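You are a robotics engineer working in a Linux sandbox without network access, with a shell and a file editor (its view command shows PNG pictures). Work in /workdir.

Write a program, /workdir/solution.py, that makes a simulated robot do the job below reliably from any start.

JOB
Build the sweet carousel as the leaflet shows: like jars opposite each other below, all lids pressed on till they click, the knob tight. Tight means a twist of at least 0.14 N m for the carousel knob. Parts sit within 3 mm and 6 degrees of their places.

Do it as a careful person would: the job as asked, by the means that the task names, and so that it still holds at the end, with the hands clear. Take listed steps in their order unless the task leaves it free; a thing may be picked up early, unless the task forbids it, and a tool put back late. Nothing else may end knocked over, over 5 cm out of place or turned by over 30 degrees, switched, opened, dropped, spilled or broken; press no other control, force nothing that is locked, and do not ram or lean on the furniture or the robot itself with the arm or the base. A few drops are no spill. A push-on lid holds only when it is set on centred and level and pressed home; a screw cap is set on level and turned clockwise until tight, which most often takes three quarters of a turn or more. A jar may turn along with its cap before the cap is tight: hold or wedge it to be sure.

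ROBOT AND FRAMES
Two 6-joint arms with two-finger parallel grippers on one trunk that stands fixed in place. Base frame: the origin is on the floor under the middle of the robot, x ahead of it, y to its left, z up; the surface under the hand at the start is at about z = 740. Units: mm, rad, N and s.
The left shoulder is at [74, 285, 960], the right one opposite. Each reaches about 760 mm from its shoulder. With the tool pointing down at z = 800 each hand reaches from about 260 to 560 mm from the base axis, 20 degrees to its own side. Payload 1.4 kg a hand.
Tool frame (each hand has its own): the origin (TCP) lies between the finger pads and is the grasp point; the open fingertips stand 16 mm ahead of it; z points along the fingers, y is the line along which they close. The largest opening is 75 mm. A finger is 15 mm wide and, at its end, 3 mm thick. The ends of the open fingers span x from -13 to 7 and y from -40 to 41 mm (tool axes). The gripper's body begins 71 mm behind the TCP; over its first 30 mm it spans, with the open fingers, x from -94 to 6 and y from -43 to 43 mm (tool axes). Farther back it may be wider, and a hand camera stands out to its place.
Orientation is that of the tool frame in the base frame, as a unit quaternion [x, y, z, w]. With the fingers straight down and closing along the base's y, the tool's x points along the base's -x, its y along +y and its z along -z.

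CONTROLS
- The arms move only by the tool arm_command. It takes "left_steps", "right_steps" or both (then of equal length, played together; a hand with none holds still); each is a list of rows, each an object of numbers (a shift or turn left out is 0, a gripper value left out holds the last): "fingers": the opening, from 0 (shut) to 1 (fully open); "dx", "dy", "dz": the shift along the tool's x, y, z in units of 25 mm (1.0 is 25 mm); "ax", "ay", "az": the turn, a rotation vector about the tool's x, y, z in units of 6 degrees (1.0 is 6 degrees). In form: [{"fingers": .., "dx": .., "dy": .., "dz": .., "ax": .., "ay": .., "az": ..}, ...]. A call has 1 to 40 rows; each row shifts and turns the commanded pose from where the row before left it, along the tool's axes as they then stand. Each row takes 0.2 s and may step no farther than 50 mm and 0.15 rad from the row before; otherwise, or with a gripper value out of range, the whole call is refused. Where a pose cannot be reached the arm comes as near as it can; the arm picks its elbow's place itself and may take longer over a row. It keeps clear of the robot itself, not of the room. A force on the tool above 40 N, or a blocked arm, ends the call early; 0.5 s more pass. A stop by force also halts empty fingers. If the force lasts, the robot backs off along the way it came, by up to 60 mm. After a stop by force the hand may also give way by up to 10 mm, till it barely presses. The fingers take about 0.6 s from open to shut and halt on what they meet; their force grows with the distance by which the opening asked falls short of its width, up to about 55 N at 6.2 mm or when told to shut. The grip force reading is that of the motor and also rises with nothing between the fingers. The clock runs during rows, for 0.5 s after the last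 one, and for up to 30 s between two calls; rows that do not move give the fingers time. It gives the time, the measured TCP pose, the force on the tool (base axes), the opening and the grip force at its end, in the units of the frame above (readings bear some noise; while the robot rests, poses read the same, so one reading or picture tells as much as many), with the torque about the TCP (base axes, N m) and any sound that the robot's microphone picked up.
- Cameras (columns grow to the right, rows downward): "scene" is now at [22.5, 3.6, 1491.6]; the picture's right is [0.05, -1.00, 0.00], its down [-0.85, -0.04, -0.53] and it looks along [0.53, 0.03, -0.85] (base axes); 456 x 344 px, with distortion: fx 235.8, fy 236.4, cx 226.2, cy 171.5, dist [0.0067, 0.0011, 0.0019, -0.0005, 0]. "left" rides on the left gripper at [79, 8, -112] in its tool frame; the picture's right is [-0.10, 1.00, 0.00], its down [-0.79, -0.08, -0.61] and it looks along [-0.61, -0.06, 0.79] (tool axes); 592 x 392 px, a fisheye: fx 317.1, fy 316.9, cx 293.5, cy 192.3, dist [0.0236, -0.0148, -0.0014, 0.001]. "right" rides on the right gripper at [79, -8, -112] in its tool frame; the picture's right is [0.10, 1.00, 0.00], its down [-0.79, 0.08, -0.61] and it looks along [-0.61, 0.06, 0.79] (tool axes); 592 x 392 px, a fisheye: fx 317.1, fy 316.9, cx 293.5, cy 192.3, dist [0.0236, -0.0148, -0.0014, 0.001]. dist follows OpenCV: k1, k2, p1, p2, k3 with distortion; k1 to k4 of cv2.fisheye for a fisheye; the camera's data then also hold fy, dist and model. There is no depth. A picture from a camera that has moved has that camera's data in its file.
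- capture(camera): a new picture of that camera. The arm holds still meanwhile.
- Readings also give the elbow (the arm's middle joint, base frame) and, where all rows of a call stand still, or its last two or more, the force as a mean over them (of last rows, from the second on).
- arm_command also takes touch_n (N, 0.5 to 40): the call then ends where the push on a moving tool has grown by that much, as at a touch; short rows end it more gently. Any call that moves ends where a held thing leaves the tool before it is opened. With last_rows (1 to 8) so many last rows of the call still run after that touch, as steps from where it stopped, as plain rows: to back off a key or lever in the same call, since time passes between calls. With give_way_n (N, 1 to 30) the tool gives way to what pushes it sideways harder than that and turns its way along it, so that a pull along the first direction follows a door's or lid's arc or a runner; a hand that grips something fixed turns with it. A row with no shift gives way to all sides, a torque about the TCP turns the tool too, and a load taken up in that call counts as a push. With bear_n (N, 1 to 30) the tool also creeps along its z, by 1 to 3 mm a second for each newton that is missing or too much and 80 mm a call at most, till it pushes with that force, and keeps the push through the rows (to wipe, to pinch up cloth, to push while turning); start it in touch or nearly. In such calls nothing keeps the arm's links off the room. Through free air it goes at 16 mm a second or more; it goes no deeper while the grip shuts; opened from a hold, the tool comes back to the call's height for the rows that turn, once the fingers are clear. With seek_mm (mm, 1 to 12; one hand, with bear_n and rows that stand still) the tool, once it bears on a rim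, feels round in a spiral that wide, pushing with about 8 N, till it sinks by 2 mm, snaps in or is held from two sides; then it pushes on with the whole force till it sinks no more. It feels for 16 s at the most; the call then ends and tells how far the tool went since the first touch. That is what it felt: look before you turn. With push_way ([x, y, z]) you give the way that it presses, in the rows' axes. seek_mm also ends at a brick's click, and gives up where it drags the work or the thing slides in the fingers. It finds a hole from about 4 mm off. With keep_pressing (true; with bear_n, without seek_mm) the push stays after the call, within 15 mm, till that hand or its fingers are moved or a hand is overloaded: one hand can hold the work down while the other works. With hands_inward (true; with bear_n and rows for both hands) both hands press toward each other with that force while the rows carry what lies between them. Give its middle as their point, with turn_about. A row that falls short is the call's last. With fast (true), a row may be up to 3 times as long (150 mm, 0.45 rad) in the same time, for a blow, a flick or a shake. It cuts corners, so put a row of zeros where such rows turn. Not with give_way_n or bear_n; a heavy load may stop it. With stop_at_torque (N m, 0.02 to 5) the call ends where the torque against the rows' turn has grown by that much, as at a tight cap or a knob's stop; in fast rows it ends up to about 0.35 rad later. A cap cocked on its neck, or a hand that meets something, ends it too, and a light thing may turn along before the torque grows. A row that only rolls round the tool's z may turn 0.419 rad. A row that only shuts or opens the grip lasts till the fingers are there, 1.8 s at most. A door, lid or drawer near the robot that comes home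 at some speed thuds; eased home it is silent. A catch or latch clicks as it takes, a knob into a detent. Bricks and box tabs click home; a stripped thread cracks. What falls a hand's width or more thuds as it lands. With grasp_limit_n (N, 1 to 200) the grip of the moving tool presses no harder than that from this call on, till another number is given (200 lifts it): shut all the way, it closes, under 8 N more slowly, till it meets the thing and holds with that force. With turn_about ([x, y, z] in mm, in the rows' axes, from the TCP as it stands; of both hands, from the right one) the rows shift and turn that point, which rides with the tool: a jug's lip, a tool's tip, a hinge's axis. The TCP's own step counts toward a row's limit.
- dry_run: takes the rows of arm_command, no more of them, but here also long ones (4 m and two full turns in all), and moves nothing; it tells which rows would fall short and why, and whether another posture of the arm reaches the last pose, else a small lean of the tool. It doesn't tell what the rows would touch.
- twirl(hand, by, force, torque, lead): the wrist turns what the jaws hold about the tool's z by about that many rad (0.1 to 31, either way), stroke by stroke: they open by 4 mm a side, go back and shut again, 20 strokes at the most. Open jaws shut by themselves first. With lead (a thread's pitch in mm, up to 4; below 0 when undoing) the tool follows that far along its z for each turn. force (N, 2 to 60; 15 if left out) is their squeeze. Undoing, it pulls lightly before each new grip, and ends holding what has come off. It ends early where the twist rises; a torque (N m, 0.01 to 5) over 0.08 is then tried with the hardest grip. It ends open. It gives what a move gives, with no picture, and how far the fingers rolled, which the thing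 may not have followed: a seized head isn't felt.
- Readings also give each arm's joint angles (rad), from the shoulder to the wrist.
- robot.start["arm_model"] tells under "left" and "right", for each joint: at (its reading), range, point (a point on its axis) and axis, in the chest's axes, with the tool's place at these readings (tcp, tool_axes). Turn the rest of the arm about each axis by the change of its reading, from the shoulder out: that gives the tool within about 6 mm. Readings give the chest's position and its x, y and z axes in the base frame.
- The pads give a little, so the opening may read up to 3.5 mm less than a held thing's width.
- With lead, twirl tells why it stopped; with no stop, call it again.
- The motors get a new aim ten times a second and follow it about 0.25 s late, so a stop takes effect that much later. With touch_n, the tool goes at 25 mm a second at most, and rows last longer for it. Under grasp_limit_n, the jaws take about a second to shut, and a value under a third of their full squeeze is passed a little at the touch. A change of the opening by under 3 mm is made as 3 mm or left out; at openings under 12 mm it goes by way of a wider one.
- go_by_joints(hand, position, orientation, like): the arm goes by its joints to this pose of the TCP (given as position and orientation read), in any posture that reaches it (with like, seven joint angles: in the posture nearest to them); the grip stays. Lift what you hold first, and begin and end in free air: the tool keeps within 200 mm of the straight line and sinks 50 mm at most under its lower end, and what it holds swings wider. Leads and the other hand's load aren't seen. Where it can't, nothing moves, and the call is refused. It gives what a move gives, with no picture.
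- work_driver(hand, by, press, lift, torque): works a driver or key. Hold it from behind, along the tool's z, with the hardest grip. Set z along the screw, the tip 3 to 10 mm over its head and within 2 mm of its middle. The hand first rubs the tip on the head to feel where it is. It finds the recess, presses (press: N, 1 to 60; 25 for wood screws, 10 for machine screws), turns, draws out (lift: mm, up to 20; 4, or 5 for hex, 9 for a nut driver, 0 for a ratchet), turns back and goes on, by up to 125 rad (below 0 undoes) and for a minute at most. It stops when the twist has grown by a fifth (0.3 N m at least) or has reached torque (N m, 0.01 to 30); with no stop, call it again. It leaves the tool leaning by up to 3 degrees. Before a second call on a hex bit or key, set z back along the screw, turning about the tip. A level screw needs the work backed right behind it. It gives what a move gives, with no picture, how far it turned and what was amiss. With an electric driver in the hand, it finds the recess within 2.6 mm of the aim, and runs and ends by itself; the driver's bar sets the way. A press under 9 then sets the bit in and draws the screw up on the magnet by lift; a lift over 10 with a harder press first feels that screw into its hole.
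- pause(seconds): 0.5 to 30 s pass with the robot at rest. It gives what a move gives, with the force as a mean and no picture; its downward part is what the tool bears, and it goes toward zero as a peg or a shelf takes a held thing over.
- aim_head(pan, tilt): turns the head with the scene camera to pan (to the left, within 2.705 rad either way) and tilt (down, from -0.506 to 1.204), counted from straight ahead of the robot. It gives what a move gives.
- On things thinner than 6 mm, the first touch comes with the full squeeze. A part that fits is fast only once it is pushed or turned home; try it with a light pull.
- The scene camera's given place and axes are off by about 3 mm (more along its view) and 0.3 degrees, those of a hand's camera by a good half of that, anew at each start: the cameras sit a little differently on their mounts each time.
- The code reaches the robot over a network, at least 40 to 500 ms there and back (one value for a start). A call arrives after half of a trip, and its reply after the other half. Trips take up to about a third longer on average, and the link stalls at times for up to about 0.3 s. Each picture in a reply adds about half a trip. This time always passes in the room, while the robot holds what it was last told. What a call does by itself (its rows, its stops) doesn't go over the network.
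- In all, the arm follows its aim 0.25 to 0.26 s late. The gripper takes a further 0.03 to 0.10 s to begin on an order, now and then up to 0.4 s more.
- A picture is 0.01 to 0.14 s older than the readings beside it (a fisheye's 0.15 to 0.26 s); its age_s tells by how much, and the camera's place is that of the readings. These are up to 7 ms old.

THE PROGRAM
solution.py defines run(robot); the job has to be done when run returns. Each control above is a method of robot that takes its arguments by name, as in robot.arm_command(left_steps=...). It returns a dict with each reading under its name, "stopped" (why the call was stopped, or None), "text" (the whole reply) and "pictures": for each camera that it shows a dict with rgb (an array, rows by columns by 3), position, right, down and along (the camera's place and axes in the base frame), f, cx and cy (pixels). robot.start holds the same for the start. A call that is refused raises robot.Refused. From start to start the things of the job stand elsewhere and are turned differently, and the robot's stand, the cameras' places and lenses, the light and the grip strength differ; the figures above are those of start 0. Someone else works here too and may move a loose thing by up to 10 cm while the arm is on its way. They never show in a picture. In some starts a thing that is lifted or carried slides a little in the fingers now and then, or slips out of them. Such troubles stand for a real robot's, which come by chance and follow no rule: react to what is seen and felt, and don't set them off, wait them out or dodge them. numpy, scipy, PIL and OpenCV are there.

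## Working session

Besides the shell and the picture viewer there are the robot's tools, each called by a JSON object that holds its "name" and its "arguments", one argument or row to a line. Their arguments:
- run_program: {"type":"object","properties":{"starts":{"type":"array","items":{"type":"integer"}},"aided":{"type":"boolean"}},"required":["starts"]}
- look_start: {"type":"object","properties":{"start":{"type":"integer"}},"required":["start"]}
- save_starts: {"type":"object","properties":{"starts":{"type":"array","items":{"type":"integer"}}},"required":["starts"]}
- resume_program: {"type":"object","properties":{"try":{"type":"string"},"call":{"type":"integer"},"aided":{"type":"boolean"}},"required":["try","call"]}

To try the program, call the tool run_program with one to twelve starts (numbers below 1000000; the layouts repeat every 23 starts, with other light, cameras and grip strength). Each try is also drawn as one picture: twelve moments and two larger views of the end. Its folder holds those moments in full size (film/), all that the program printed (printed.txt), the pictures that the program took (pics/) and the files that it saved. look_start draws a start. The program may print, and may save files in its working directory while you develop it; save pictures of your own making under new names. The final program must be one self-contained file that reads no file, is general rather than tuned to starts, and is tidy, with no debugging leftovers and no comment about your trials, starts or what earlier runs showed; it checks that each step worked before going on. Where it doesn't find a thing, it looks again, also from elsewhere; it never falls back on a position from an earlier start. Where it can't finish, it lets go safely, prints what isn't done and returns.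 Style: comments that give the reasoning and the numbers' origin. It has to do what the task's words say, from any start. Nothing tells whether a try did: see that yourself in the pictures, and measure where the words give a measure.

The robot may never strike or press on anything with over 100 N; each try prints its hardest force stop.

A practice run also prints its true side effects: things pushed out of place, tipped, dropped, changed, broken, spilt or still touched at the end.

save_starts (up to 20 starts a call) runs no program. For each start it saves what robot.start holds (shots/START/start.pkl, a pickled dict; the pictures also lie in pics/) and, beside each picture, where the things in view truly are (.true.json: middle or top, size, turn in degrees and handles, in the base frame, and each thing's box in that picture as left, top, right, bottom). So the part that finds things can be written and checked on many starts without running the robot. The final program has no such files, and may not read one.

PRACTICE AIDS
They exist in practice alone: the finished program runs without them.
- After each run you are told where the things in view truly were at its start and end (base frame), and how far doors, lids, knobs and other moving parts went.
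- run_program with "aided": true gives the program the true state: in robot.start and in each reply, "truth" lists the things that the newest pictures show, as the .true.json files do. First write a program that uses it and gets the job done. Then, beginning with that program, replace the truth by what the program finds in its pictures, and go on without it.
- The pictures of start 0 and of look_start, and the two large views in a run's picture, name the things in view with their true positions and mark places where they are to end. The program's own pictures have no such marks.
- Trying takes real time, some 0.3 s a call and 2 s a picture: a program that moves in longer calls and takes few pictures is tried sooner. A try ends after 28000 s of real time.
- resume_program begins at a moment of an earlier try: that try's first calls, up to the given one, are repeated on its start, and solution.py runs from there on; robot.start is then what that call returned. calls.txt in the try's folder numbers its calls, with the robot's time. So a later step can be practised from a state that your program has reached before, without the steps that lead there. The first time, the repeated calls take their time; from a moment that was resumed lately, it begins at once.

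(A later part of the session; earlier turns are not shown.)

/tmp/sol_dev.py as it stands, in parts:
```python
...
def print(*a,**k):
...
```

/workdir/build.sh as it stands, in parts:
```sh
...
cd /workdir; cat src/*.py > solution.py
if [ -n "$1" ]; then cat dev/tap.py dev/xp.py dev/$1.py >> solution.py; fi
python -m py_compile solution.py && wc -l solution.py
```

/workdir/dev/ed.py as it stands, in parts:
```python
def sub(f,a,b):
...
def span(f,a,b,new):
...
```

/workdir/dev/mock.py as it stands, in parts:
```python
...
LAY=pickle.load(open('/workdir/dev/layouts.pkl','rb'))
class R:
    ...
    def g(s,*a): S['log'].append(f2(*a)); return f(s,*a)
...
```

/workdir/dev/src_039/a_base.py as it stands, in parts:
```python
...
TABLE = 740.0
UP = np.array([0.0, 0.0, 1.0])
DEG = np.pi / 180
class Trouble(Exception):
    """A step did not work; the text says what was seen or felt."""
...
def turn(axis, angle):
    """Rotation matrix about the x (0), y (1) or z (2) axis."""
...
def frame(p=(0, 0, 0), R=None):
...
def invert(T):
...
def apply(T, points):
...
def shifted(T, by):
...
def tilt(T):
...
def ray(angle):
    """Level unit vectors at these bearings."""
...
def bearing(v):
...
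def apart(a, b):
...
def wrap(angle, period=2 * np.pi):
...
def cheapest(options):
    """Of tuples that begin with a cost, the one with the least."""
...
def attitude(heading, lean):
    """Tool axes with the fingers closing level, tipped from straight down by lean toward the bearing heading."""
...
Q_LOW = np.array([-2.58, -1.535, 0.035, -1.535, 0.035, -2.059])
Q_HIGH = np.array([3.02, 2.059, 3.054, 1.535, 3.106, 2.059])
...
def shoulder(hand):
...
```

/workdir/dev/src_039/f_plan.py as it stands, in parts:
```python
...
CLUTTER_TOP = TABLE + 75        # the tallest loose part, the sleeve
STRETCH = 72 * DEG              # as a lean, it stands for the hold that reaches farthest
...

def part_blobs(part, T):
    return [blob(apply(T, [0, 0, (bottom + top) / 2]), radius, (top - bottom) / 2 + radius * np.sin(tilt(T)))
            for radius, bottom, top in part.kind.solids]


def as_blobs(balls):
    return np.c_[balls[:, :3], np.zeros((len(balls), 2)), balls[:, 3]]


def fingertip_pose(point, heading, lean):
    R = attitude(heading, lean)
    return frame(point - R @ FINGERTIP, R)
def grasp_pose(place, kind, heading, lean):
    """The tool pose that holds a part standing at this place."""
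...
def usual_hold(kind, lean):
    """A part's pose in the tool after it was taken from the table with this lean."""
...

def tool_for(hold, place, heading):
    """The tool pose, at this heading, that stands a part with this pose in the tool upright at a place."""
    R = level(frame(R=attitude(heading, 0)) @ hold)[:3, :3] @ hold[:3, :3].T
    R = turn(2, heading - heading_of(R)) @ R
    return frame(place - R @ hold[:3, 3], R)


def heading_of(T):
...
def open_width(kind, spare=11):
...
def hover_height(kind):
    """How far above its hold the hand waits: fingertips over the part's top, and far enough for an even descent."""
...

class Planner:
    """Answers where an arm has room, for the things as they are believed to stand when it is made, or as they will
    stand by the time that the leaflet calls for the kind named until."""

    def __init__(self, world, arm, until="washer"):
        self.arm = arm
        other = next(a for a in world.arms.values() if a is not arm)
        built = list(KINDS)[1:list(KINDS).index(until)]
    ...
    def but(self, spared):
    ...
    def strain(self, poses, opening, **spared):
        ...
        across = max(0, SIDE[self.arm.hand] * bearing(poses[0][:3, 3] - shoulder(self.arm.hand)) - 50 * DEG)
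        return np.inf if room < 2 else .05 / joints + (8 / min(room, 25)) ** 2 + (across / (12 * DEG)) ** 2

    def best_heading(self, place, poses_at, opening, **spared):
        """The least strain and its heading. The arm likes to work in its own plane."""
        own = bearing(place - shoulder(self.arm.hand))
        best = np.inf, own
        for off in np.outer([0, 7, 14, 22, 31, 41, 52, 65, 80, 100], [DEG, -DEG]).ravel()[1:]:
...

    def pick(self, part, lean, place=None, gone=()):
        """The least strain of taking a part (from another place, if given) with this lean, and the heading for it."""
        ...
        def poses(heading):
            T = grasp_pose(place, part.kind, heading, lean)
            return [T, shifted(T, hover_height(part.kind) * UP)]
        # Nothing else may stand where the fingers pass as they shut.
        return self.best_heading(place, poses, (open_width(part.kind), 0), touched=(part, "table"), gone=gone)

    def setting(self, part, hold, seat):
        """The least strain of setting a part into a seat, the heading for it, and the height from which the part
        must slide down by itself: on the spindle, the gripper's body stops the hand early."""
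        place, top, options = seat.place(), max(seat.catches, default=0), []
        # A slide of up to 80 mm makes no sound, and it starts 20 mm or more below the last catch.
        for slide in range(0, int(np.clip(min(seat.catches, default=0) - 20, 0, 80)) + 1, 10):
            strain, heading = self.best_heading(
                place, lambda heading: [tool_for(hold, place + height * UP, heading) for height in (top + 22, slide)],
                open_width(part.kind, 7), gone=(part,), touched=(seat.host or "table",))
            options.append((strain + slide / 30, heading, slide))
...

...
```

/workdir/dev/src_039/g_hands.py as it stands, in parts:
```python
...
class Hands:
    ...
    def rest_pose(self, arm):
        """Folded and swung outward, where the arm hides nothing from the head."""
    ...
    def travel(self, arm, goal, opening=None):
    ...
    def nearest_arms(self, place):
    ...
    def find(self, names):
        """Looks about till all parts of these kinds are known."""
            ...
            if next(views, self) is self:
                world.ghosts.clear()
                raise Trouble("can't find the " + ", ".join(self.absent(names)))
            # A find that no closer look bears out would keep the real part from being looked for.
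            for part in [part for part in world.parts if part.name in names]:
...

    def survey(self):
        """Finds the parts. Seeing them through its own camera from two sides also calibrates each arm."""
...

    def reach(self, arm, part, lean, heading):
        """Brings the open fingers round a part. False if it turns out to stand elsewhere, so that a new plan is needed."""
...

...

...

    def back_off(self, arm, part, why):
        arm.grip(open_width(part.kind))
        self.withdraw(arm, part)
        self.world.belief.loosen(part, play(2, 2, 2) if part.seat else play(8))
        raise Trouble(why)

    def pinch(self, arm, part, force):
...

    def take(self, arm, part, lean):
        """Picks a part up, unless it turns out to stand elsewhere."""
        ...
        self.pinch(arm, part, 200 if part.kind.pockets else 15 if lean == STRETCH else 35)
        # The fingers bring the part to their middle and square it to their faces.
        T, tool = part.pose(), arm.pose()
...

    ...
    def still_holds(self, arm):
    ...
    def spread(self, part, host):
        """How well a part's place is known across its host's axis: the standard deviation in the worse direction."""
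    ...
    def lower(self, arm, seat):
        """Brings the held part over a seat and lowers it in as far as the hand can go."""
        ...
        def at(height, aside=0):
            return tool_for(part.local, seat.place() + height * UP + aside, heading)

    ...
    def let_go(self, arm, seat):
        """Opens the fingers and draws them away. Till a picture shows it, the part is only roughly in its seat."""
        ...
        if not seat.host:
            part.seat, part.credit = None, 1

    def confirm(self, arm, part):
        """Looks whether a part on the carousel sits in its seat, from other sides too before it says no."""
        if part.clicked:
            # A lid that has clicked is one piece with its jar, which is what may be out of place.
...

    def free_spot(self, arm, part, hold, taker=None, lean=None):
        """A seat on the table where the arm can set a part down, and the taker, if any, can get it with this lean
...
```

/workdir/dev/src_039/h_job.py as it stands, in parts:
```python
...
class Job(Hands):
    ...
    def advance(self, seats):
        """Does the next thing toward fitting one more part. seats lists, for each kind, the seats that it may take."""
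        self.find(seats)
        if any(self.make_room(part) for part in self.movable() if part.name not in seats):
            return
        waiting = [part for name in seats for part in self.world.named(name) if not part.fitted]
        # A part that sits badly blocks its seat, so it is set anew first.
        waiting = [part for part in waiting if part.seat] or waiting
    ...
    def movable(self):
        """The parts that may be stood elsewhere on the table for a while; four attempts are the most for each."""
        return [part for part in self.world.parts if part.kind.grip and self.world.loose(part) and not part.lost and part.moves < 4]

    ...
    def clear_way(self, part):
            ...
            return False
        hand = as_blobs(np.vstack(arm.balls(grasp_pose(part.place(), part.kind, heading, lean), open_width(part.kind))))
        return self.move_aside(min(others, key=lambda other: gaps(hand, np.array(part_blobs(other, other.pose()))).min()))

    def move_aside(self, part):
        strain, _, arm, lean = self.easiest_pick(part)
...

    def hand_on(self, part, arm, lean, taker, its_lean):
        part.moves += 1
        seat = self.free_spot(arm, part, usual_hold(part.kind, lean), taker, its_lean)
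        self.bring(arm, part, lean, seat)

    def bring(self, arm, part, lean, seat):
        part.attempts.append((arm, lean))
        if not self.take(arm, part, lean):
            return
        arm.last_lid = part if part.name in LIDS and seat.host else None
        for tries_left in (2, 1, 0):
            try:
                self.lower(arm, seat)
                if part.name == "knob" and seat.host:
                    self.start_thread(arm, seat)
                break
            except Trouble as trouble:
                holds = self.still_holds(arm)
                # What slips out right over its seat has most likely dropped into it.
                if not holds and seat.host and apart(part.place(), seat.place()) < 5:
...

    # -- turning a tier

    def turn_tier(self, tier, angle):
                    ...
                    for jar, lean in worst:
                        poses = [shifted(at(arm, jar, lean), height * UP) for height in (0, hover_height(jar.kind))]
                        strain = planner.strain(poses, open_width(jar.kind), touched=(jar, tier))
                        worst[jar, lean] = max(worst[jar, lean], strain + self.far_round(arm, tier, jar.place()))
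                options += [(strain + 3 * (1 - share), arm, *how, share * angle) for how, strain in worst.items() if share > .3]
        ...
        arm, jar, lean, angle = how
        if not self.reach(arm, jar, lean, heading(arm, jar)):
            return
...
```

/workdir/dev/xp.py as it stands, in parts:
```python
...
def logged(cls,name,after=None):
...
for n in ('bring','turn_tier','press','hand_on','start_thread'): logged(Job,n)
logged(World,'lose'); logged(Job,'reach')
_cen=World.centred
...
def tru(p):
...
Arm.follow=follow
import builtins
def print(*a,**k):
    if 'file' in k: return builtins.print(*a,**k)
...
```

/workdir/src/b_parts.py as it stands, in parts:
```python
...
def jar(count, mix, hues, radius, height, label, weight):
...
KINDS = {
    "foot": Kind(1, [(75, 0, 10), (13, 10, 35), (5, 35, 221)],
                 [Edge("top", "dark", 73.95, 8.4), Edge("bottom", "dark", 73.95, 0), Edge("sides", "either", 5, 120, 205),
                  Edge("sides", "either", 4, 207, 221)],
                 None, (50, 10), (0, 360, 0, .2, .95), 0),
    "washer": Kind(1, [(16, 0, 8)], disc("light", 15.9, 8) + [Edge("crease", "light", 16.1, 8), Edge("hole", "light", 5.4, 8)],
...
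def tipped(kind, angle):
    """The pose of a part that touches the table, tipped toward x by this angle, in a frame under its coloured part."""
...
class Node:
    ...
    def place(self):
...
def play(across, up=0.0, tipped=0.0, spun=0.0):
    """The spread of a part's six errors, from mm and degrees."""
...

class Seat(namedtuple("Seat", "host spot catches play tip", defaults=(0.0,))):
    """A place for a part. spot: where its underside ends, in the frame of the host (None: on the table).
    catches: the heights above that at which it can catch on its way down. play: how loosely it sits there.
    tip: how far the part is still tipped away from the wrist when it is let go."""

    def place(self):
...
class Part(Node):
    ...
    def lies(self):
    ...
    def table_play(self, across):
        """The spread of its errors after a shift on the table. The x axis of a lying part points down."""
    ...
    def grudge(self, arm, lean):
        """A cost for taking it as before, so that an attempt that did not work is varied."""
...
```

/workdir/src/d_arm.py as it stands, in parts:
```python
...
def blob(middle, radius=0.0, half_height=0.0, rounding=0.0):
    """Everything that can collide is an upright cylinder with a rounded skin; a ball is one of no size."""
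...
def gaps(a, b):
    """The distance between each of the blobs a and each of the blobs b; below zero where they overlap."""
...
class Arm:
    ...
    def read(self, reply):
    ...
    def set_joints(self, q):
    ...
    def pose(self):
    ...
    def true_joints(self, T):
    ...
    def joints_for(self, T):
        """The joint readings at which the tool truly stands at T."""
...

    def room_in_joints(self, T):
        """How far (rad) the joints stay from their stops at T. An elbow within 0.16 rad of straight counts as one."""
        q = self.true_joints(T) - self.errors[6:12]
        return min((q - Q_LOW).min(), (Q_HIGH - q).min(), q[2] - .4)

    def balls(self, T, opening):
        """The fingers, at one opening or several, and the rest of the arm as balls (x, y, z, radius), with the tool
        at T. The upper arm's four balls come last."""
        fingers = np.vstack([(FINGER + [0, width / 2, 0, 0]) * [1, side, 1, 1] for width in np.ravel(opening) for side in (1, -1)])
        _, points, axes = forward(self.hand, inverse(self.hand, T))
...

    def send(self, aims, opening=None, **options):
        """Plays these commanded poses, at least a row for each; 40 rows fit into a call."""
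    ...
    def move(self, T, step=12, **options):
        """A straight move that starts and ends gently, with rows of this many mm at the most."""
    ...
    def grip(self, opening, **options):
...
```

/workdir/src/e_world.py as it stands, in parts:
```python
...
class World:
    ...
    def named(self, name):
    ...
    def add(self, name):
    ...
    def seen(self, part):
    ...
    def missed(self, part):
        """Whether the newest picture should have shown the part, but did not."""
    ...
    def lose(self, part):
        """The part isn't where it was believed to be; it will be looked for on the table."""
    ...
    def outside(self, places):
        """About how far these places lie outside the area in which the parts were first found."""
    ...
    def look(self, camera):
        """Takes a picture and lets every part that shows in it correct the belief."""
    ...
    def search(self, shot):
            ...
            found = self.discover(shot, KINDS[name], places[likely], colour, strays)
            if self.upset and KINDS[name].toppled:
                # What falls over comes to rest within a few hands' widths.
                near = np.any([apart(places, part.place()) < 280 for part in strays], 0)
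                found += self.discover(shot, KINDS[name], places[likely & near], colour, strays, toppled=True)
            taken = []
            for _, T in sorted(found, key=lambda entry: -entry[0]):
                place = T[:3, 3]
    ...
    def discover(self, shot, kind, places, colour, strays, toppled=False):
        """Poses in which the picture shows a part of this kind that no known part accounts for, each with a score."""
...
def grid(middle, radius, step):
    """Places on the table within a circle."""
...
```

```bash
cd /workdir; cat > /tmp/e3.py <<'EOF'
from ed import *
f='src/e_world.py'
sub(f,'''            if self.upset and KINDS[name].toppled:
                # What falls over comes to rest within a few hands' widths.
                near = np.any([apart(places, part.place()) < 280 for part in strays], 0)
                found += self.discover(shot, KINDS[name], places[likely & near], colour, strays, toppled=True)
''','''            # What falls over comes to rest within a few hands' widths.
            likely &= np.any([apart(places, part.place()) < 280 for part in strays], 0)
            if self.upset and KINDS[name].toppled and likely.any():
                found += self.discover(shot, KINDS[name], places[likely], colour, strays, toppled=True)
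''')
f='src/d_arm.py'
sub(f,'''    def room_in_joints(self, T):
        """How far (rad) the joints stay from their stops at T. An elbow within 0.16 rad of straight counts as one."""
        q = self.true_joints(T) - self.errors[6:12]
        return min((q - Q_LOW).min(), (Q_HIGH - q).min(), q[2] - .4)
''','''    def room_in_joints(self, T):
        """How far (rad) the joints stay from their stops at T. An elbow within 0.16 rad of straight counts as one."""
        q = self.true_joints(T) - self.errors[6:12]
        return min((q - Q_LOW).min(), (Q_HIGH - q).min(), q[2] - .4)

    def shakiness(self, T):
        """A cost for working with the elbow under 0.5 rad from straight, where friction lets the hand stray by 10 mm."""
        return (max(.75 - self.true_joints(T)[2] + self.errors[8], 0) / .15) ** 2
''')
f='src/f_plan.py'
span(f,'def part_blobs','def as_blobs','''def part_blobs(part, T):
    blobs, slant = [], np.sin(tilt(T))
    for radius, bottom, top in part.kind.solids:
        # A tipped cylinder is cut into slices that, seen from above, are no longer than its radius.
        n = 1 + int((top - bottom) * slant / radius)
        half = (top - bottom) / n / 2
        blobs += [blob(apply(T, [0, 0, bottom + (2 * i + 1) * half]), radius, half * abs(T[2, 2]) + radius * slant) for i in range(n)]
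    return blobs


''')
sub(f,'''def tool_for(hold''','''def side_hold(kind, lean):
    """The pose in the tool of a part taken while it lies. lean: that of the hand when the part is upright again.
    The middle of the pads is on its axis, as near its top as it can be gripped."""
    R = attitude(0, lean)
    return invert(frame((kind.grip[2] + 2) * UP - R @ [-1, 0, 10], R))


def resting(kind, hold, tip):
    """A stand-in for a hold, which is upright when the part is tipped away from the wrist by this angle."""
    return hold @ frame(R=turn(2, heading_of(invert(hold)))) @ invert(tipped(kind, tip))


def tool_for(hold''')
sub(f,'''class Planner:''','''def hovering(kind, T):
    """Where the hand waits to take a part at T. With the steep lean that far parts need, it also stands up to 8 mm
    back, so that the elbow has a clear way to move as the hand comes down, and its friction a known side."""
    return shifted(T, hover_height(kind) * UP - np.interp(np.pi - tilt(T), (45 * DEG, 55 * DEG), (0, 8)) * ray(heading_of(T)))


class Planner:''')
sub(f,'''        return np.inf if room < 2 else .05 / joints + (8 / min(room, 25)) ** 2 + (across / (12 * DEG)) ** 2
''','''        shaky = max(self.arm.shakiness(T) for T in poses)
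        return np.inf if room < 2 else .05 / joints + (8 / min(room, 25)) ** 2 + (across / (12 * DEG)) ** 2 + shaky
''')
span(f,'            T = grasp_pose(place, part.kind, heading, lean)','    def setting','''            T = grasp_pose(place, part.kind, heading, lean)
            return [T, hovering(part.kind, T)]
        # Nothing else may stand where the fingers pass as they shut.
        strain, heading = self.best_heading(place, poses, (open_width(part.kind), 0), touched=(part, "table"), gone=gone)
        return strain + 2 * (lean == STRETCH), heading

''')
sub(f,'''        place, top, options = seat.place(), max(seat.catches, default=0), []
''','''        place, top, options = seat.place(), max(seat.catches, default=0), []
        # On the table it does no harm if the camera touches first and the part is let go a few millimetres up.
        hold, spare = resting(part.kind, hold, seat.tip), 0 if seat.host else 5
''')
sub(f,'for height in (top + 22, slide)]','for height in (top + 22, slide + spare)]')

f='src/g_hands.py'
span(f,'    def reach(self','    def back_off','''    def reach(self, arm, part, grasp):
        """Brings the open fingers round a part; grasp() gives the tool's pose for where the part is believed to be.
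        False if it turns out to stand elsewhere, so that a new plan is needed."""
        world, kind, planner, planned = self.world, part.kind, self.planner(arm), part.place()
        opening, T = open_width(kind), grasp()
        # The first look is from above all the clutter, since things may have been moved meanwhile.
        rise = max(CLUTTER_TOP + 15 - TABLE - kind.grip[1] * (not part.lies()), hover_height(kind) + 20)
        back = rise * T[:3, 2] * [1, 1, 0] / T[2, 2] - 15 * ray(heading_of(T))
        views = [shifted(T, rise * UP + share * back) for share in (1, .6, .3, 0)]
        views = [T for T in views if not part.seat and arm.room_in_joints(T) > .05 and planner.room(T, opening) > 15]
        for view in views[:1] + [None]:
            self.travel(arm, hovering(kind, grasp()) if view is None else view, opening)
            world.look(arm.hand)
            if not world.seen(part) and part.seat:
                self.confirm(arm, part)
                self.travel(arm, hovering(kind, grasp()), opening)
            elif world.missed(part) or view is None and self.spread(part, arm) > 2:
                world.lose(part)
            if (part.lost or apart(part.place(), planned) > 12 or grasp()[:3, 2] @ T[:3, 2] < np.cos(12 * DEG)
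                    or self.planner(arm).room(grasp(), opening, touched=(part, "table")) < 1):
                return False
        allowance = np.zeros(3)
        for _ in range(5):
            arm.move(shifted(grasp(), allowance), free=False)
            miss = (grasp() - arm.pose())[:3, 3]
            lowest = min(ball[2] - ball[3] for ball in arm.balls(arm.pose(), opening)[0])
            if np.linalg.norm(miss) < 4.5 and lowest < part.place()[2] + kind.solids[-1][2] - 3:
                return True
            # Far out, the joints' friction alone makes the hand miss by some millimetres, partly alike each time.
            # A hand that is too high goes on down, which leaves the friction on the side where it was.
            high = miss[2] < -np.hypot(*miss[:2])
            allowance += (.9 if high else .6) * miss
            if np.linalg.norm(allowance) > 20 or np.hypot(*miss[:2]) > 12:
                break
            if not high:
                arm.move(hovering(kind, grasp()))
        self.back_off(arm, part, f"the hand stopped short of the {part.name}")

''')
sub(f,'if part.seat else play(8))','if part.seat else part.table_play(8))')
span(f,'    def take(self','        # The fingers bring','''    def take(self, arm, part, grasp, force=35):
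        """Picks a part up, unless it turns out to stand elsewhere. 35 N hold all but a tier with a wide margin."""
        if not self.reach(arm, part, grasp):
            return False
        self.pinch(arm, part, force)
''')
sub(f,'return tool_for(part.local, seat.place() + height * UP + aside, heading)','return tool_for(resting(part.kind, part.local, seat.tip), seat.place() + height * UP + aside, heading)')
sub(f,'''            part.seat, part.credit = None, 1
''','''            part.seat, part.credit = None, 1
        if abs(seat.tip) > 40 * DEG:
            self.world.upset = True
            self.world.lose(part)
''')
span(f,'    def free_spot',None,'''    def free_spot(self, arm, part, hold, tip=0.0, taker=None, lean=None):
        """A seat on the table where the arm can set a part down, and the taker, if any, can get it with this lean
        when its turn comes. None if there is none."""
        arms = [arm, taker or arm]
        now, later = self.planner(arm), self.planner(arms[1], part.name)
        places = grid(self.world.middle, 700, 25)
        places = places[self.world.outside(places) <= 0]
        columns = np.array([blob(place, part.kind.solids[0][0] + 40 * abs(np.sin(tip)), 100) for place in places])
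        room = np.min([gaps(columns, planner.but((part, "table"))).min(1) for planner in (now, later)], 0)
        # An arm is most at ease about 450 mm from its shoulder. For a part that is laid down it must be able to tip
        # its hand backward, which it can do up to about 380 mm.
        ease = 360 if abs(tip) > 40 * DEG else 450
        unease = np.max([abs(apart(places, shoulder(a.hand)) - ease) for a in arms], 0) - 4 * np.minimum(room, 45)

        def reachable(place):
            own = bearing(place - shoulder(arm.hand))
            return any(arm.room_in_joints(tool_for(resting(part.kind, hold, tip), place + 30 * UP, own + off)) > .1
                       for off in (0, 80 * DEG, -80 * DEG))

        options = [(np.inf, None)]
        for i in itertools.islice((i for i in np.argsort(unease) if room[i] > 12 and reachable(places[i])), 0, 60, 2):
            seat = Seat(None, places[i], (), play(1 + 15 * abs(np.sin(tip)), spun=2), tip)
            strain = now.setting(part, hold, seat)[0] + 10 / room[i] + unease[i] / 50 * (ease < 450)
            options.append((strain + (later.pick(part, lean, places[i])[0] if taker else 0), seat))
        return cheapest(options)[1]

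    def empty_hands(self):
        """After a mishap: puts what is still held on the table, upright if the hold allows, and notes what has
        slipped away."""
        for arm in self.arms:
            part = arm.held
            if part and self.still_holds(arm):
                seats = (self.free_spot(arm, part, part.local, tip * DEG) for tip in (0, 12, -12, 25, -25, 90, -90))
                seat = next(filter(None, seats), None)
                if seat is None:
                    raise Trouble(f"there is no free spot for the {part.name}")
                self.lower(arm, seat)
                self.let_go(arm, seat)
            elif part:
                self.world.lose(part)
                arm.held, self.world.upset = None, True
''')
sub(f,'''                world.ghosts.clear()
''','''                world.ghosts.clear()
                world.upset = True
''')

f='src/h_job.py'
sub(f,'''        self.find(seats)
''','''        self.find(seats)
        for part in self.world.parts:
            if part.lies():
                return self.stand_up(part)
''')
sub(f,'and not part.lost and part.moves < 4]','and not part.lost and not part.lies() and part.moves < 4]')
span(f,'    def hand_on','        arm.last_lid = part if','''    def hand_on(self, part, arm, lean, taker, its_lean):
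        part.moves += 1
        seat = self.free_spot(arm, part, usual_hold(part.kind, lean), taker=taker, lean=its_lean)
        if seat is None:
            part.attempts.append((arm, lean))
            raise Trouble(f"there is no free spot for the {part.name}")
        self.bring(arm, part, lean, seat)

    def bring(self, arm, part, lean, seat):
        part.attempts.append((arm, lean))
        heading = self.planner(arm).pick(part, lean)[1]
        # A tier is heavy for its narrow hub. At full stretch the pads meet a part short of its middle, where a hard
        # grip would squeeze it away.
        force = 200 if part.kind.pockets else 15 if lean == STRETCH else 35
        if self.take(arm, part, lambda: grasp_pose(part.place(), part.kind, heading, lean), force):
            self.deliver(arm, part, seat)

    def deliver(self, arm, part, seat):
''')
sub(f,'''    # -- turning a tier
''','''    # -- standing up what has fallen over

    def side_grasps(self, part, gone=()):
        """Ways to take a lying part, each (cost, arm, hold, spin of the hold about the part's axis, tip at letting go).
        The hand lies along the part, and turns it upright by changing its own lean."""
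        kind, lying = part.kind, tilt(part.pose())
        # A squat jar tipped by 25 degrees falls onto its bottom; its limit is 42. The other parts must stand straight.
        most_tip = (25 if kind.glass else 4) * DEG
        # The camera must clear the table: see grasp_pose.
        most_lean = 60 * DEG + np.arcsin((kind.grip[2] - 30) / 156)
        for arm in self.arms:
            planner = self.planner(arm)
            for end, lean, roll in itertools.product((1, -1), np.arange(-30, 61, 6) * DEG, np.arange(-30, 31, 15) * DEG):
                upright = lean + end * lying
                hold, spin = side_hold(kind, upright), frame(R=turn(2, roll + np.pi * (end < 0)))
                T = part.pose() @ spin @ invert(hold)
                cost = planner.strain([T, hovering(kind, T)], (open_width(kind), 0), touched=(part,), gone=gone)
                cost += (roll / (25 * DEG)) ** 2 + part.grudge(arm, upright)
                tip = np.clip(upright - np.clip(upright, 0, most_lean), -most_tip, most_tip)
                if -40 * DEG < upright - tip < most_lean + DEG:
                    yield cost + (tip / most_tip) ** 2 + (min(upright - tip, 0) / (25 * DEG)) ** 2, arm, upright, spin, tip
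                # Failing that, it is laid down again where the arm is more nimble.
                yield cost + 8 + (lean / (40 * DEG) - 1) ** 2, arm, upright, spin, end * lying

    def stand_up(self, part):
        if part.origin:
            return self.find([part.name])
        grasps = sorted((grasp for grasp in self.side_grasps(part) if grasp[0] < np.inf), key=lambda grasp: grasp[0])
        hopeless = set()
        for _, arm, lean, spin, tip in grasps:
            hold = side_hold(part.kind, lean)
            seat = (arm, lean, tip) not in hopeless and self.free_spot(arm, part, hold, tip)
            if seat:
                part.attempts.append((arm, lean))
                if self.take(arm, part, lambda: part.pose() @ spin @ invert(hold)):
                    self.deliver(arm, part, seat)
                return
            hopeless.add((arm, lean, tip))
        # It has come to lie too close to its neighbours.
        others = sorted(self.movable(), key=lambda other: apart(other.place(), apply(part.pose(), [0, 0, part.kind.grip[2]])))
        if not any(self.move_aside(other) for other in others[:3]):
            raise Trouble(f"no arm can pick the fallen {part.name} up")

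    # -- turning a tier
''')
sub(f,'''        if not self.reach(arm, jar, lean, heading(arm, jar)):''','''        if not self.reach(arm, jar, partial(at, arm, jar, lean)):''')
sub(f,'''                        poses = [shifted(at(arm, jar, lean), height * UP) for height in (0, hover_height(jar.kind))]
                        strain = planner.strain(poses, open_width(jar.kind), touched=(jar, tier))
''','''                        T = at(arm, jar, lean)
                        strain = planner.strain([T, hovering(jar.kind, T)], open_width(jar.kind), touched=(jar, tier))
''')
sub(f,'''    def side_grasps(self, part, gone=()):
        """Ways to take a lying part, each (cost, arm, hold, spin of the hold about the part's axis, tip at letting go).
        The hand lies along the part, and turns it upright by changing its own lean."""''','''    def side_grasps(self, part):
        """The hand takes a lying part lengthwise, and stands it up by changing its own lean. Each way to do so is
        (cost, arm, lean with the part upright, spin about the part's axis, the part's tip when it is let go)."""''')
sub(f,'touched=(part,), gone=gone)\n                cost +=','touched=(part,))\n                cost +=')
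sub('dev/xp.py',"logged(World,'lose'); logged(Job,'reach')","logged(World,'lose'); logged(Job,'stand_up')\nlogged(Job,'reach',lambda s,arm,part,g:(arm.hand,'miss',(g()-arm.pose())[:3,3]@turn(2,heading_of(arm.pose())),'hd %.0f'%(wrap(heading_of(g())-bearing(part.place()-shoulder(arm.hand)))/DEG),'down %.0f'%(180-tilt(g())/DEG),'q3 %.2f'%arm.q[2],tru(part)))")
EOF
PYTHONPATH=dev python /tmp/e3.py; ./build.sh; cat dev/mock.py
```

```text
2313 solution.py
import pickle,sys,time,glob,re
src=''.join(open(f).read() for f in sorted(glob.glob('/workdir/src/*.py'))); exec(compile(src,'sol','exec'))
LAY=pickle.load(open('/workdir/dev/layouts.pkl','rb'))
class R:
    class Refused(Exception): pass
    def __init__(s,k): s.start=pickle.load(open(f'/workdir/shots/{k}/start.pkl','rb'))
def look(s,c):
    S['looks']+=1
    for p in s.parts:
        p.sighting=Sighting(0,0,0,1,100,0); p.credit=3
        if getattr(p,'rest',0): p.spin_by(p.rest,0); p.rest=0
    s.belief.cov*=0
World.look=look
def follow(a,poses,opening=None,free=True,push=0,rest=1):
    fr=sys._getframe(1); c=fr.f_code.co_name
    if c=='move': c=fr.f_back.f_code.co_name
    if opening is not None: a.opening=opening
    S['t']+=.2*(len(poses)+rest)+.7
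    if c=='lift' and apart(poses[-1][:3,3],a.pose()[:3,3])>20: S['log'].append('lift%s'%(poses[-1][:3,3]-a.pose()[:3,3]).round())
    if c in('travel','park','unfold'):
        pl=Planner(J.world,a); m=min(pl.room(T,a.opening,cargo=a.held and (a.held,a.held.local)) for T in poses[1:-2] or poses)
        if m<3: S['log'].append('gap%.0f'%m)
        if m<0:
            for T in poses:
                B=np.vstack(pl.blobs_at(T,a.opening)); G=gaps(B,pl.blobs); i,j=np.unravel_index(G.argmin(),G.shape)
                print('   ',c,T[:3,3].round(),'hd %.0f lean %.0f'%(heading_of(T)/DEG,180-tilt(T)/DEG),'%.0f'%pl.room(T,a.opening,cargo=a.held and (a.held,a.held.local)),i,len(B),getattr(pl.owners[j],'name',pl.owners[j]),'%.0f'%G.min())
    j=min(a.room_in_joints(T) for T in poses)
    if j<-.02: S['log'].append('J%s%.2f'%(c,j)); print('  ',c,a.hand,a.true_joints(poses[0]).round(2),a.true_joints(poses[-1]).round(2),poses[-1][:3,3].round())
    a.set_joints(a.joints_for(poses[-1]))
    if c=='press' and np.max(push)>16: a.last_lid.clicked=True
    if c=='screw' and not free: S['strokes']+=1
    return {'text':'',a.hand+'_moment':[0,0,.3*(J.world.named('knob')[0].local[2,3]<209)]}
Arm.follow=follow
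def grip(a,opening,**k):
    S['t']+=1.3
    if opening==0:
        p=a.held or min(J.world.parts,key=lambda p:np.linalg.norm(apply(p.pose(),[0,0,p.kind.grip[1] if p.kind.grip else 999])-apply(a.pose(),FINGERTIP))); opening=2*p.kind.grip[0]
    a.opening=opening
Arm.grip=grip
def wrapm(name,f2):
    f=getattr(Job,name)
    def g(s,*a): S['log'].append(f2(*a)); return f(s,*a)
    setattr(Job,name,g)
wrapm('bring',lambda arm,p,lean,seat:'%s%s%.0f'%(''.join(w[0] for w in p.name.split()),arm.hand[0].upper(),lean/DEG)+'>'*(seat.host is None))
wrapm('press',lambda arm,lean,lid:'P%s%.0f/%.0fN'%(arm.hand[0].upper(),lean/DEG,arm.strength(J.pressing_pose(arm,lid,lean))))
_sb=Part.spin_by
def sb(p,a,d):
    if sys._getframe(1).f_code.co_name=='turn_tier': S['log'].append('T%.0f'%(wrap(a)/DEG))
    _sb(p,a,d)
Part.spin_by=sb
_set=Planner.setting
def setting(s,part,hold,seat):
    r=_set(s,part,hold,seat)
    if sys._getframe(1).f_code.co_name=='plan' and (r[2] or r[0]>1.5): S['log'].append('(%.1f,%d)'%(r[0],r[2])) if not S['log'][-1].startswith('(') else 0
    return r
Planner.setting=setting
_pick=Planner.pick
def pick(s,*a,**k):
    r=_pick(s,*a,**k)
    if sys._getframe(1).f_code.co_name=='take' and r[0]>1.5: S['log'].append('[%.1f]'%r[0])
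    return r
Planner.pick=pick
for k in map(int,sys.argv[1:]):
    S=dict(t=0,looks=0,log=[],strokes=0); J=Job(R(k)); t0=time.time(); rng=np.random.default_rng(k)
    for a in J.arms: a.errors[:]=0; a.known=None
    for n in KINDS:
        L=[c for m,c in LAY[k] if m==n and c[0]>50][:KINDS[n].count]
        while len(L)<KINDS[n].count:
            c=np.array({'knob':(726,-15)}.get(n,(0,0))) if k==14 else rng.uniform((300,-300),(550,100))
            if k==14 or min(apart(c,d) for _,d in LAY[k])>75: L.append(c); LAY[k].append((n,c))
        for c in L: J.world.add(n).local=frame([*c,TABLE],turn(2,rng.uniform(0,6)))
    try:
        J.survey()
        for i in range(9): J.persist(J.steps()[:i+1])
    except Trouble as t:
        S['log'].append('FAIL '+str(t))
        for p in J.world.parts:
            if p.name in str(t) and not p.fitted:
                a=J.nearest_arms(p.place())[0]; pl=J.planner(a); own=bearing(p.place()-shoulder(a.hand)); o=min((q for q in J.world.parts if q is not p),key=lambda q:apart(q.place(),p.place()))
                print('  ',p.name,p.place()[:2],a.hand,'%.0f'%apart(p.place(),shoulder(a.hand)),'near',o.name,o.place()[:2].round(),' '.join('%d:%.2f/%.0f'%(round(l/DEG),min(a.room_in_joints(shifted(T,h*UP)) for h in(0,hover_height(p.kind))),pl.room(T,open_width(p.kind),touched=(p,'table'))) for l in LEANS for T in [grasp_pose(p.place(),p.kind,own,l)]))
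    J.finish()
    print(k,'t%.0f l%d s%d cpu%.0f'%(S['t'],S['looks'],S['strokes'],time.time()-t0),' '.join(S['log']),flush=True)
```

```bash
cd /workdir; cat > /tmp/e4.py <<'EOF'
from ed import *
sub('src/g_hands.py','''            if (part.lost or apart(part.place(), planned) > 12 or grasp()[:3, 2] @ T[:3, 2] < np.cos(12 * DEG)
                    or self.planner(arm).room(grasp(), opening, touched=(part, "table")) < 1):''','''            if part.lost or apart(part.place(), planned) > 12 or self.planner(arm).room(grasp(), opening, touched=(part, "table")) < 1:''')
sub('src/g_hands.py','''        opening, T = open_width(kind), grasp()
''','''        opening, T = open_width(kind), grasp()
''')
sub('src/g_hands.py','''            lowest = min(ball[2] - ball[3] for ball in arm.balls(arm.pose(), opening)[0])
            if np.linalg.norm(miss) < 4.5 and lowest < part''','''            if np.linalg.norm(miss) < 4.5 and arm.lowest(arm.pose(), opening) < part''')
sub('src/d_arm.py','''    def send(self''','''    def lowest(self, T, opening):
        """The height of the fingers' lowest point."""
        return min(z - radius for _, _, z, radius in self.balls(T, opening)[0])

    def send(self''')
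sub('src/h_job.py','''                cost = planner.strain([T, hovering(kind, T)], (open_width(kind), 0), touched=(part,))
''','''                if arm.lowest(T, open_width(kind)) < TABLE + 1:
                    continue
                cost = planner.strain([T, hovering(kind, T)], (open_width(kind), 0), touched=(part, "table"))
''')
sub('dev/mock.py',"co_name=='take' and","co_name=='bring' and")
EOF
PYTHONPATH=dev python /tmp/e4.py; ./build.sh
cat > dev/mock2.py <<'EOF'
exec(open('/workdir/dev/mock.py').read().split('for k in map(int')[0])
_lg=Job.let_go
def lg(s,arm,seat):
    p=arm.held; T=p.pose(); S['log'].append('%s r%.0f hd%.0f lean%.0f tip%.0f'%(arm.hand[0],apart(seat.place(),shoulder(arm.hand)),wrap(heading_of(arm.pose())-bearing(seat.place()-shoulder(arm.hand)))/DEG,np.arcsin(arm.pose()[:3,2]@ray(heading_of(arm.pose())))/DEG,seat.tip/DEG))
    _lg(s,arm,seat)
    if p.lost: p.lost=False; p.local=frame(seat.place(),turn(2,bearing(T[:3,2])))@tipped(p.kind,p.kind.toppled[0]*DEG)
Job.let_go=lg
for k in map(int,sys.argv[1:]):
  for name in ('lemon jar','mint jar','knob','sleeve'):
    S=dict(t=0,looks=0,log=[],strokes=0); J=Job(R(k%23)); t0=time.time(); rng=np.random.default_rng(k*7+len(name))
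    for a in J.arms: a.errors[:]=0; a.known=None
    for n in KINDS:
        for c in [c for m,c in LAY[k%23] if m==n and c[0]>50][:KINDS[n].count]: J.world.add(n).local=frame([*c,TABLE],turn(2,rng.uniform(0,6)))
    if not J.world.named(name): continue
    J.find=lambda n:0
    J.survey(); p=J.world.named(name)[0]; c=p.place(); pl=J.planner(J.arms[0])
    for _ in range(200):
        b=rng.uniform(0,6.28); p.local=frame(c+np.r_[rng.normal(0,30,2),0],turn(2,b))@tipped(p.kind,p.kind.toppled[0]*DEG)
        if gaps(np.array(part_blobs(p,p.pose())),pl.but((p,'table'))).min()>0: break
    h=J.nearest_arms(p.place())[0].hand; S['log']=['r%.0f b%.0f:'%(apart(p.place(),shoulder(h)),wrap(b-bearing(p.place()-shoulder(h)))/DEG)]
    try:
        for i in range(6):
            if p.lies(): J.stand_up(p); S['log'].append('|')
    except Trouble as t: S['log'].append('FAIL '+str(t))
    print(k,name[:5],'cpu%.0f'%(time.time()-t0),' '.join(S['log']),'STILL'*bool(p.lies()),flush=True)
EOF
export OMP_NUM_THREADS=1; (timeout 500 python dev/mock2.py 0 1 2 3 4 5 > /tmp/m1.txt 2>&1 &  timeout 500 python dev/mock2.py 6 7 8 9 10 11 > /tmp/m2.txt 2>&1; wait); cat /tmp/m1.txt /tmp/m2.txt | grep -v "^    " | cut -c1-170
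```

```text
2317 solution.py
0 lemon cpu2 r510 b14: l r487 hd0 lean42 tip90 | l r487 hd0 lean36 tip90 | l r487 hd0 lean30 tip90 | l r487 hd0 lean48 tip90 | l r487 hd0 lean24 tip90 | l r487 hd0 lean18
0 mint  cpu2 r530 b-18: r r233 hd41 lean30 tip90 | r r695 hd7 lean62 tip4 | 
0 knob cpu4 r249 b-149: r r282 hd7 lean24 tip-80 | lift[30.  0. 40.] r r233 hd-7 lean-34 tip-4 | 
0 sleev cpu1 r398 b-168: r r233 hd0 lean-38 tip-4 | 
1 lemon cpu2 r430 b-35: gjR56> r r524 hd7 lean56 tip0 | r r450 hd-22 lean66 tip18 | 
1 mint  cpu1 r327 b98: r r346 hd-14 lean60 tip0 | 
1 knob cpu6 r202 b-167: r r253 hd7 lean-12 tip-80 | r r253 hd0 lean6 tip-80 | r r253 hd0 lean0 tip-80 | r r253 hd-22 lean12 tip-80 | r r253 hd-31 lean18 tip-80 | lift[30.
1 sleev cpu2 r385 b105: l r380 hd-14 lean66 tip0 | 
2 lemon cpu9 r491 b-24: gjR25> r r437 hd0 lean25 tip0 | gjR25> r r437 hd0 lean25 tip0 | gjR25> r r437 hd0 lean25 tip0 | gjR25> r r437 hd0 lean25 tip0 | mjR15> r r355 hd0 
2 mint  cpu1 r259 b-157: r r293 hd0 lean0 tip-90 | r r244 hd7 lean-35 tip-25 | 
2 knob cpu22 r226 b105: wlL0> l r388 hd22 lean0 tip0 | blL32> l r338 hd-14 lean32 tip0 | blL25> l r338 hd-14 lean25 tip0 | blL25> l r338 hd-14 lean25 tip0 | blL25> l r338
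2 sleev cpu2 r405 b178: l r389 hd0 lean24 tip-90 | l r389 hd-7 lean30 tip-90 | l r244 hd-14 lean-38 tip-4 | 
3 lemon cpu2 r408 b-31: r r654 hd7 lean48 tip90 | r r654 hd7 lean54 tip90 | r r654 hd7 lean48 tip90 | r r654 hd7 lean54 tip90 | r r654 hd7 lean48 tip90 | r r654 hd7 lean5
3 mint  cpu8 r617 b-117: r r654 hd-14 lean48 tip-90 | (1.7,0) l r495 hd-80 lean-11 tip-25 | 
3 knob cpu1 r452 b101: r r466 hd14 lean56 tip0 | 
3 sleev cpu7 r666 b-112: mjL50> l r495 hd-22 lean50 tip0 | mjL25> l r495 hd0 lean25 tip0 | mjL25> l r495 hd0 lean25 tip0 | mjL25> l r495 hd0 lean25 tip0 | gjR44> r r432 h
4 lemon cpu1 r471 b160: r r371 hd65 lean-29 tip-25 | 
4 mint  cpu1 r489 b-50: lift[  0. -30.  54.] r r513 hd22 lean62 tip22 | 
4 knob cpu2 r483 b-138: l r446 hd0 lean30 tip-80 | l r348 hd41 lean-28 tip-4 | 
4 sleev cpu2 r374 b53: l r525 hd0 lean71 tip1 | 
5 lemon cpu9 r696 b84: mjL53> l r570 hd0 lean53 tip0 | sL56> l r612 hd0 lean56 tip0 | mjL50> l r570 hd0 lean50 tip0 | mjL50> l r570 hd0 lean50 tip0 | mjL50> l r570 hd0 le
5 mint  cpu1 r568 b149: (2.0,0) r r489 hd-80 lean-17 tip-25 | 
5 knob cpu2 r351 b-27: r r512 hd0 lean56 tip0 | 
5 sleev cpu2 r578 b42: r r512 hd0 lean42 tip90 | r r512 hd0 lean36 tip90 | r r512 hd0 lean30 tip90 | r r512 hd0 lean24 tip90 | r r512 hd0 lean18 tip90 | r r512 hd0 lean36
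6 lemon cpu4 r561 b5: wlR44> r r428 hd-7 lean44 tip0 | gjR38> r r370 hd0 lean38 tip0 | r r615 hd-31 lean42 tip90 | r r615 hd-31 lean48 tip90 | r r615 hd-31 lean54 tip90 |
6 mint  cpu1 r473 b93: r r458 hd14 lean62 tip22 | 
6 knob cpu2 r488 b77: l r509 hd-14 lean30 tip80 | l r509 hd-14 lean36 tip80 | l r509 hd-22 lean42 tip80 | l r509 hd0 lean24 tip80 | l r509 hd0 lean18 tip80 | l r509 hd0 l
6 sleev cpu5 r441 b47: wlL15> l r402 hd0 lean15 tip0 | blL44> l r485 hd0 lean44 tip0 | r r444 hd-0 lean42 tip90 | l r453 hd0 lean66 tip0 | 
7 lemon cpu1 r479 b-141: r r311 hd-22 lean-29 tip-25 | 
7 mint  cpu1 r511 b-152: l r317 hd0 lean-17 tip-25 | 
7 knob cpu4 r341 b83: lift[30.  0. 40.] r r358 hd0 lean12 tip80 | r r358 hd0 lean36 tip80 | r r358 hd0 lean42 tip80 | r r358 hd0 lean30 tip80 | r r358 hd0 lean48 tip80 | 
7 sleev cpu2 r426 b-171: lift[30.  0. 53.] r r430 hd0 lean66 tip0 | 
Traceback (most recent call last):
  File "/workdir/dev/mock2.py", line 16, in <module>
  File "sol", line 1587, in survey
  File "sol", line 1509, in unfold
  File "<string>", line 32, in follow
IndexError: list index out of range
```

```bash
cd /workdir; cat > /tmp/e5.py <<'EOF'
from ed import *
f='src/b_parts.py'
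sub(f,'"host spot catches play tip", defaults=(0.0,))','"host spot catches play tip aside", defaults=(0.0, 0.0))')
sub(f,'''    tip: how far the part is still tipped away from the wrist when it is let go."""''','''    tip: how far the part is still tipped away from the wrist when it is let go. aside: the heading wished for the
    hand, counted from the arm's own plane."""''')
f='src/f_plan.py'
sub(f,'''    def best_heading(self, place, poses_at, opening, **spared):
        """The least strain and its heading. The arm likes to work in its own plane."""
        own = bearing(place - shoulder(self.arm.hand))
''','''    def best_heading(self, place, poses_at, opening, aside=0.0, **spared):
        """The least strain and its heading. The arm likes to work in its own plane, unless it is to turn aside."""
        own = bearing(place - shoulder(self.arm.hand)) + aside
''')
sub(f,'open_width(part.kind, 7), gone=(part,)','open_width(part.kind, 7), seat.aside, gone=(part,)')
f='src/g_hands.py'
span(f,'        # An arm is most at ease about 450','        return cheapest(options)[1]','''        # An arm is most at ease about 450 mm from its shoulder.
        unease = np.max([abs(apart(places, shoulder(a.hand)) - 450) for a in arms], 0) - 4 * np.minimum(room, 45)
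        # A part is laid down across the arm's plane: the wrist then has the range to stand it up from either end.
        lays = abs(tip) > 40 * DEG
        options = [(np.inf, None)]
        for aside in np.array([90, -90] if lays else [0] if tip == 0 else [0, 80, -80]) * DEG:
            reachable = (i for i in np.argsort(unease) if room[i] > 12 and arm.room_in_joints(tool_for(
                resting(part.kind, hold, tip), places[i] + 30 * UP, bearing(places[i] - shoulder(arm.hand)) + aside)) > .1)
            for i in itertools.islice(reachable, 0, 60, 2):
                seat = Seat(None, places[i], (), play(1 + 15 * abs(np.sin(tip)), spun=2), tip, aside)
                strain = now.setting(part, hold, seat)[0] + 10 / room[i] + aside ** 2 + lays * apart(places[i], shoulder(arm.hand)) / 100
                options.append((strain + (later.pick(part, lean, places[i])[0] if taker else 0), seat))
''')
sub(f,"[90, -90] if lays else [0] if tip == 0 else [0, 80, -80]","[90, -90] if lays else [0] if taker else [0, 80, -80]")
f='src/h_job.py'
span(f,'        hand = as_blobs(np.vstack(arm.balls(grasp_pose','    def move_aside','''        return self.unblock(arm, grasp_pose(part.place(), part.kind, heading, lean), part.kind, others)

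    def unblock(self, arm, T, kind, others):
        """Moves the one of these parts that is most in the way of the hand at T."""
        hand = as_blobs(np.vstack(arm.balls(T, open_width(kind))))
        return self.move_aside(min(others, key=lambda other: gaps(hand, np.array(part_blobs(other, other.pose()))).min()))

''')
span(f,'    def side_grasps','    # -- turning a tier','''    def side_grasps(self, part, gone=()):
        """The hand takes a lying part lengthwise, and stands it up by changing its own lean. The ways to do so, best
        first, each (cost, arm, lean with the part upright, tool pose in the part's frame, tip at letting go)."""
        kind, lying, ways = part.kind, tilt(part.pose()), []
        # A squat jar tipped by 25 degrees falls onto its bottom; its limit is 42. The other parts must stand straight.
        most_tip = (25 if kind.glass else 4) * DEG
        # The camera must clear the table: see grasp_pose.
        most_lean = 60 * DEG + np.arcsin((kind.grip[2] - 30) / 156)
        for arm in self.arms:
            planner = self.planner(arm)
            for end, lean, roll in itertools.product((1, -1), np.arange(-30, 61, 6) * DEG, np.arange(-30, 31, 15) * DEG):
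                upright = lean + end * lying
                grasp = frame(R=turn(2, roll + np.pi * (end < 0))) @ invert(side_hold(kind, upright))
                T = part.pose() @ grasp
                cost = planner.strain([T, hovering(kind, T)], (open_width(kind), 0), touched=(part, "table"), gone=gone)
                if cost == np.inf or arm.lowest(T, open_width(kind)) < TABLE + 1:
                    continue
                cost += (roll / (25 * DEG)) ** 2 + part.grudge(arm, upright)
                tip = np.clip(upright - np.clip(upright, 0, most_lean), -most_tip, most_tip)
                if -40 * DEG < upright - tip < most_lean + DEG:
                    ways.append((cost + (tip / most_tip) ** 2 + (min(upright - tip, 0) / (25 * DEG)) ** 2, arm, upright, grasp, tip))
                # Failing that, it is laid down again where the arm is more nimble.
                ways.append((cost + 15 + (lean / (40 * DEG) - .6) ** 2, arm, upright, grasp, end * lying))
        return sorted(ways, key=lambda way: way[0])

    def stand_up(self, part):
        self.find([part.name])
        hopeless = set()
        for _, arm, lean, grasp, tip in self.side_grasps(part) if part.lies() else ():
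            seat = (arm, lean, tip) not in hopeless and self.free_spot(arm, part, side_hold(part.kind, lean), tip)
            if seat:
                part.attempts.append((arm, lean))
                if self.take(arm, part, lambda: part.pose() @ grasp):
                    self.deliver(arm, part, seat)
                return
            hopeless.add((arm, lean, tip))
        others = self.movable()
        if part.lies() and not any(self.unblock(arm, part.pose() @ grasp, part.kind, others)
                                   for _, arm, _, grasp, _ in self.side_grasps(part, others)[:5] if others):
            raise Trouble(f"no arm can pick the fallen {part.name} up")

''')
sub(f,'''        self.find([part.name])
        hopeless = set()
        for _, arm, lean, grasp, tip in self.side_grasps(part) if part.lies() else ():''','''        if part.origin:
            # A closer look may show that it doesn't lie there after all.
            return self.find([part.name])
        hopeless = set()
        for _, arm, lean, grasp, tip in self.side_grasps(part):''')
sub(f,'''        if part.lies() and not any(self.unblock(arm, part.pose() @ grasp, part.kind, others)
                                   for _,''','''        if not any(self.unblock(arm, part.pose() @ grasp, part.kind, others)
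                   for _,''')
sub('dev/mock2.py',"S=dict(t=0,looks=0,log=[],strokes=0)","S=dict(t=0,looks=0,log=[],strokes=0); print=lambda *a,**k:builtins.print(*a,**k) if k else 0")
sub('dev/mock2.py',"_lg=Job","import builtins\n_lg=Job")
sub('dev/mock2.py',"J.survey(); p=","J.world.area=ConvexHull([q.place()[:2] for q in J.world.parts]).equations; [a.set_joints(a.joints_for(J.rest_pose(a))) for a in J.arms]; p=")
EOF
PYTHONPATH=dev python /tmp/e5.py; ./build.sh
export OMP_NUM_THREADS=1; (timeout 550 python dev/mock2.py 0 1 2 3 4 5 > /tmp/m1.txt 2>&1 &  timeout 550 python dev/mock2.py 6 7 8 9 10 11 > /tmp/m2.txt 2>&1; wait); cat /tmp/m1.txt /tmp/m2.txt | sed 's/lift\[[^]]*\] //g; s/lean/L/g; s/tip/t/g' | awk -F'|' 'NF>2 || /FAIL|Error/' | cut -c1-190; cat /tmp/m1.txt /tmp/m2.txt | wc -l
```

```text
2319 solution.py
0 lemon cpu2 r510 b14: l r487 hd83 L30 t90 | l r487 hd-14 L66 t0 | 
0 mint  cpu2 r530 b-18: r r233 hd83 L30 t90 | r r676 hd7 L62 t10 | 
0 knob cpu8 r249 b-149: r r233 hd90 L12 t-80 | r r233 hd83 L18 t80 | r r422 hd0 L56 t0 | 
1 lemon cpu2 r430 b-35: gjR56> r r524 hd7 L56 t0 | r r450 hd-22 L66 t18 | 
1 knob cpu7 r202 b-167: r r253 hd90 L-12 t-80 | r r253 hd83 L18 t80 | r r559 hd7 L56 t0 | 
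2 lemon cpu10 r491 b-24: gjR25> r r437 hd0 L25 t0 | gjR25> r r437 hd0 L25 t0 | gjR25> r r437 hd0 L25 t0 | gjR25> r r437 hd0 L25 t0 | ljL25> l r443 hd0 L25 t0 | ljL25> l r443 hd0 L25 t0 | STI
2 mint  cpu2 r259 b-157: r r293 hd83 L0 t-90 | r r339 hd22 L60 t0 | 
2 knob cpu1 r226 b105: FAIL no arm can pick the fallen knob up STILL
2 sleev cpu3 r405 b178: l r389 hd83 L18 t-90 | l r508 hd14 L71 t1 | 
3 lemon cpu2 r408 b-31: mjR44> r r454 hd0 L44 t0 | r r654 hd7 L66 t24 | 
3 mint  cpu4 r617 b-117: ljR32> r r487 hd0 L32 t0 | ljR32> r r487 hd0 L32 t0 | ljR32> r r487 hd0 L32 t0 | ljR32> r r487 hd0 L32 t0 | FAIL no arm can pick the fallen mint jar up STILL
3 sleev cpu0 r666 b-112: FAIL no arm can pick the fallen sleeve up STILL
4 knob cpu6 r483 b-138: l r421 hd-83 L24 t-80 | l r421 hd-7 L56 t0 | 
5 lemon cpu0 r696 b84: FAIL no arm can pick the fallen lemon jar up STILL
5 sleev cpu10 r578 b42: gjR44> r r489 hd0 L44 t0 | mjR32> r r501 hd0 L32 t0 | r r456 hd49 L48 t90 | r r456 hd-83 L24 t90 | r r456 hd83 L18 t90 | r r456 hd83 L18 t-90 | STILL
6 lemon cpu9 r561 b5: mjL50> l r485 hd0 L50 t0 | gjR50> r r428 hd0 L50 t0 | wlR32> r r465 hd7 L32 t0 | wlR25> r r465 hd0 L25 t0 | wlR25> r r465 hd-0 L25 t0 | wlR25> r r465 hd0 L25 t0 | STILL
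6 knob cpu7 r488 b77: l r509 hd83 L24 t80 | l r509 hd76 L30 t80 | l r509 hd-83 L18 t80 | l r509 hd76 L36 t80 | l r509 hd83 L12 t80 | l r509 hd83 L18 t-80 | STILL
6 sleev cpu6 r441 b47: wlL15> l r402 hd0 L15 t0 | wlL38> l r485 hd0 L38 t0 | l r511 hd83 L24 t90 | r r503 hd83 L24 t90 | l r429 hd94 L-38 t-4 | 
7 knob cpu5 r341 b83: r r308 hd83 L12 t80 | r r308 hd83 L24 t80 | r r308 hd83 L18 t80 | r r308 hd76 L30 t80 | r r308 hd76 L36 t80 | r r308 hd83 L6 t80 | STILL
IndexError: list index out of range
48
```

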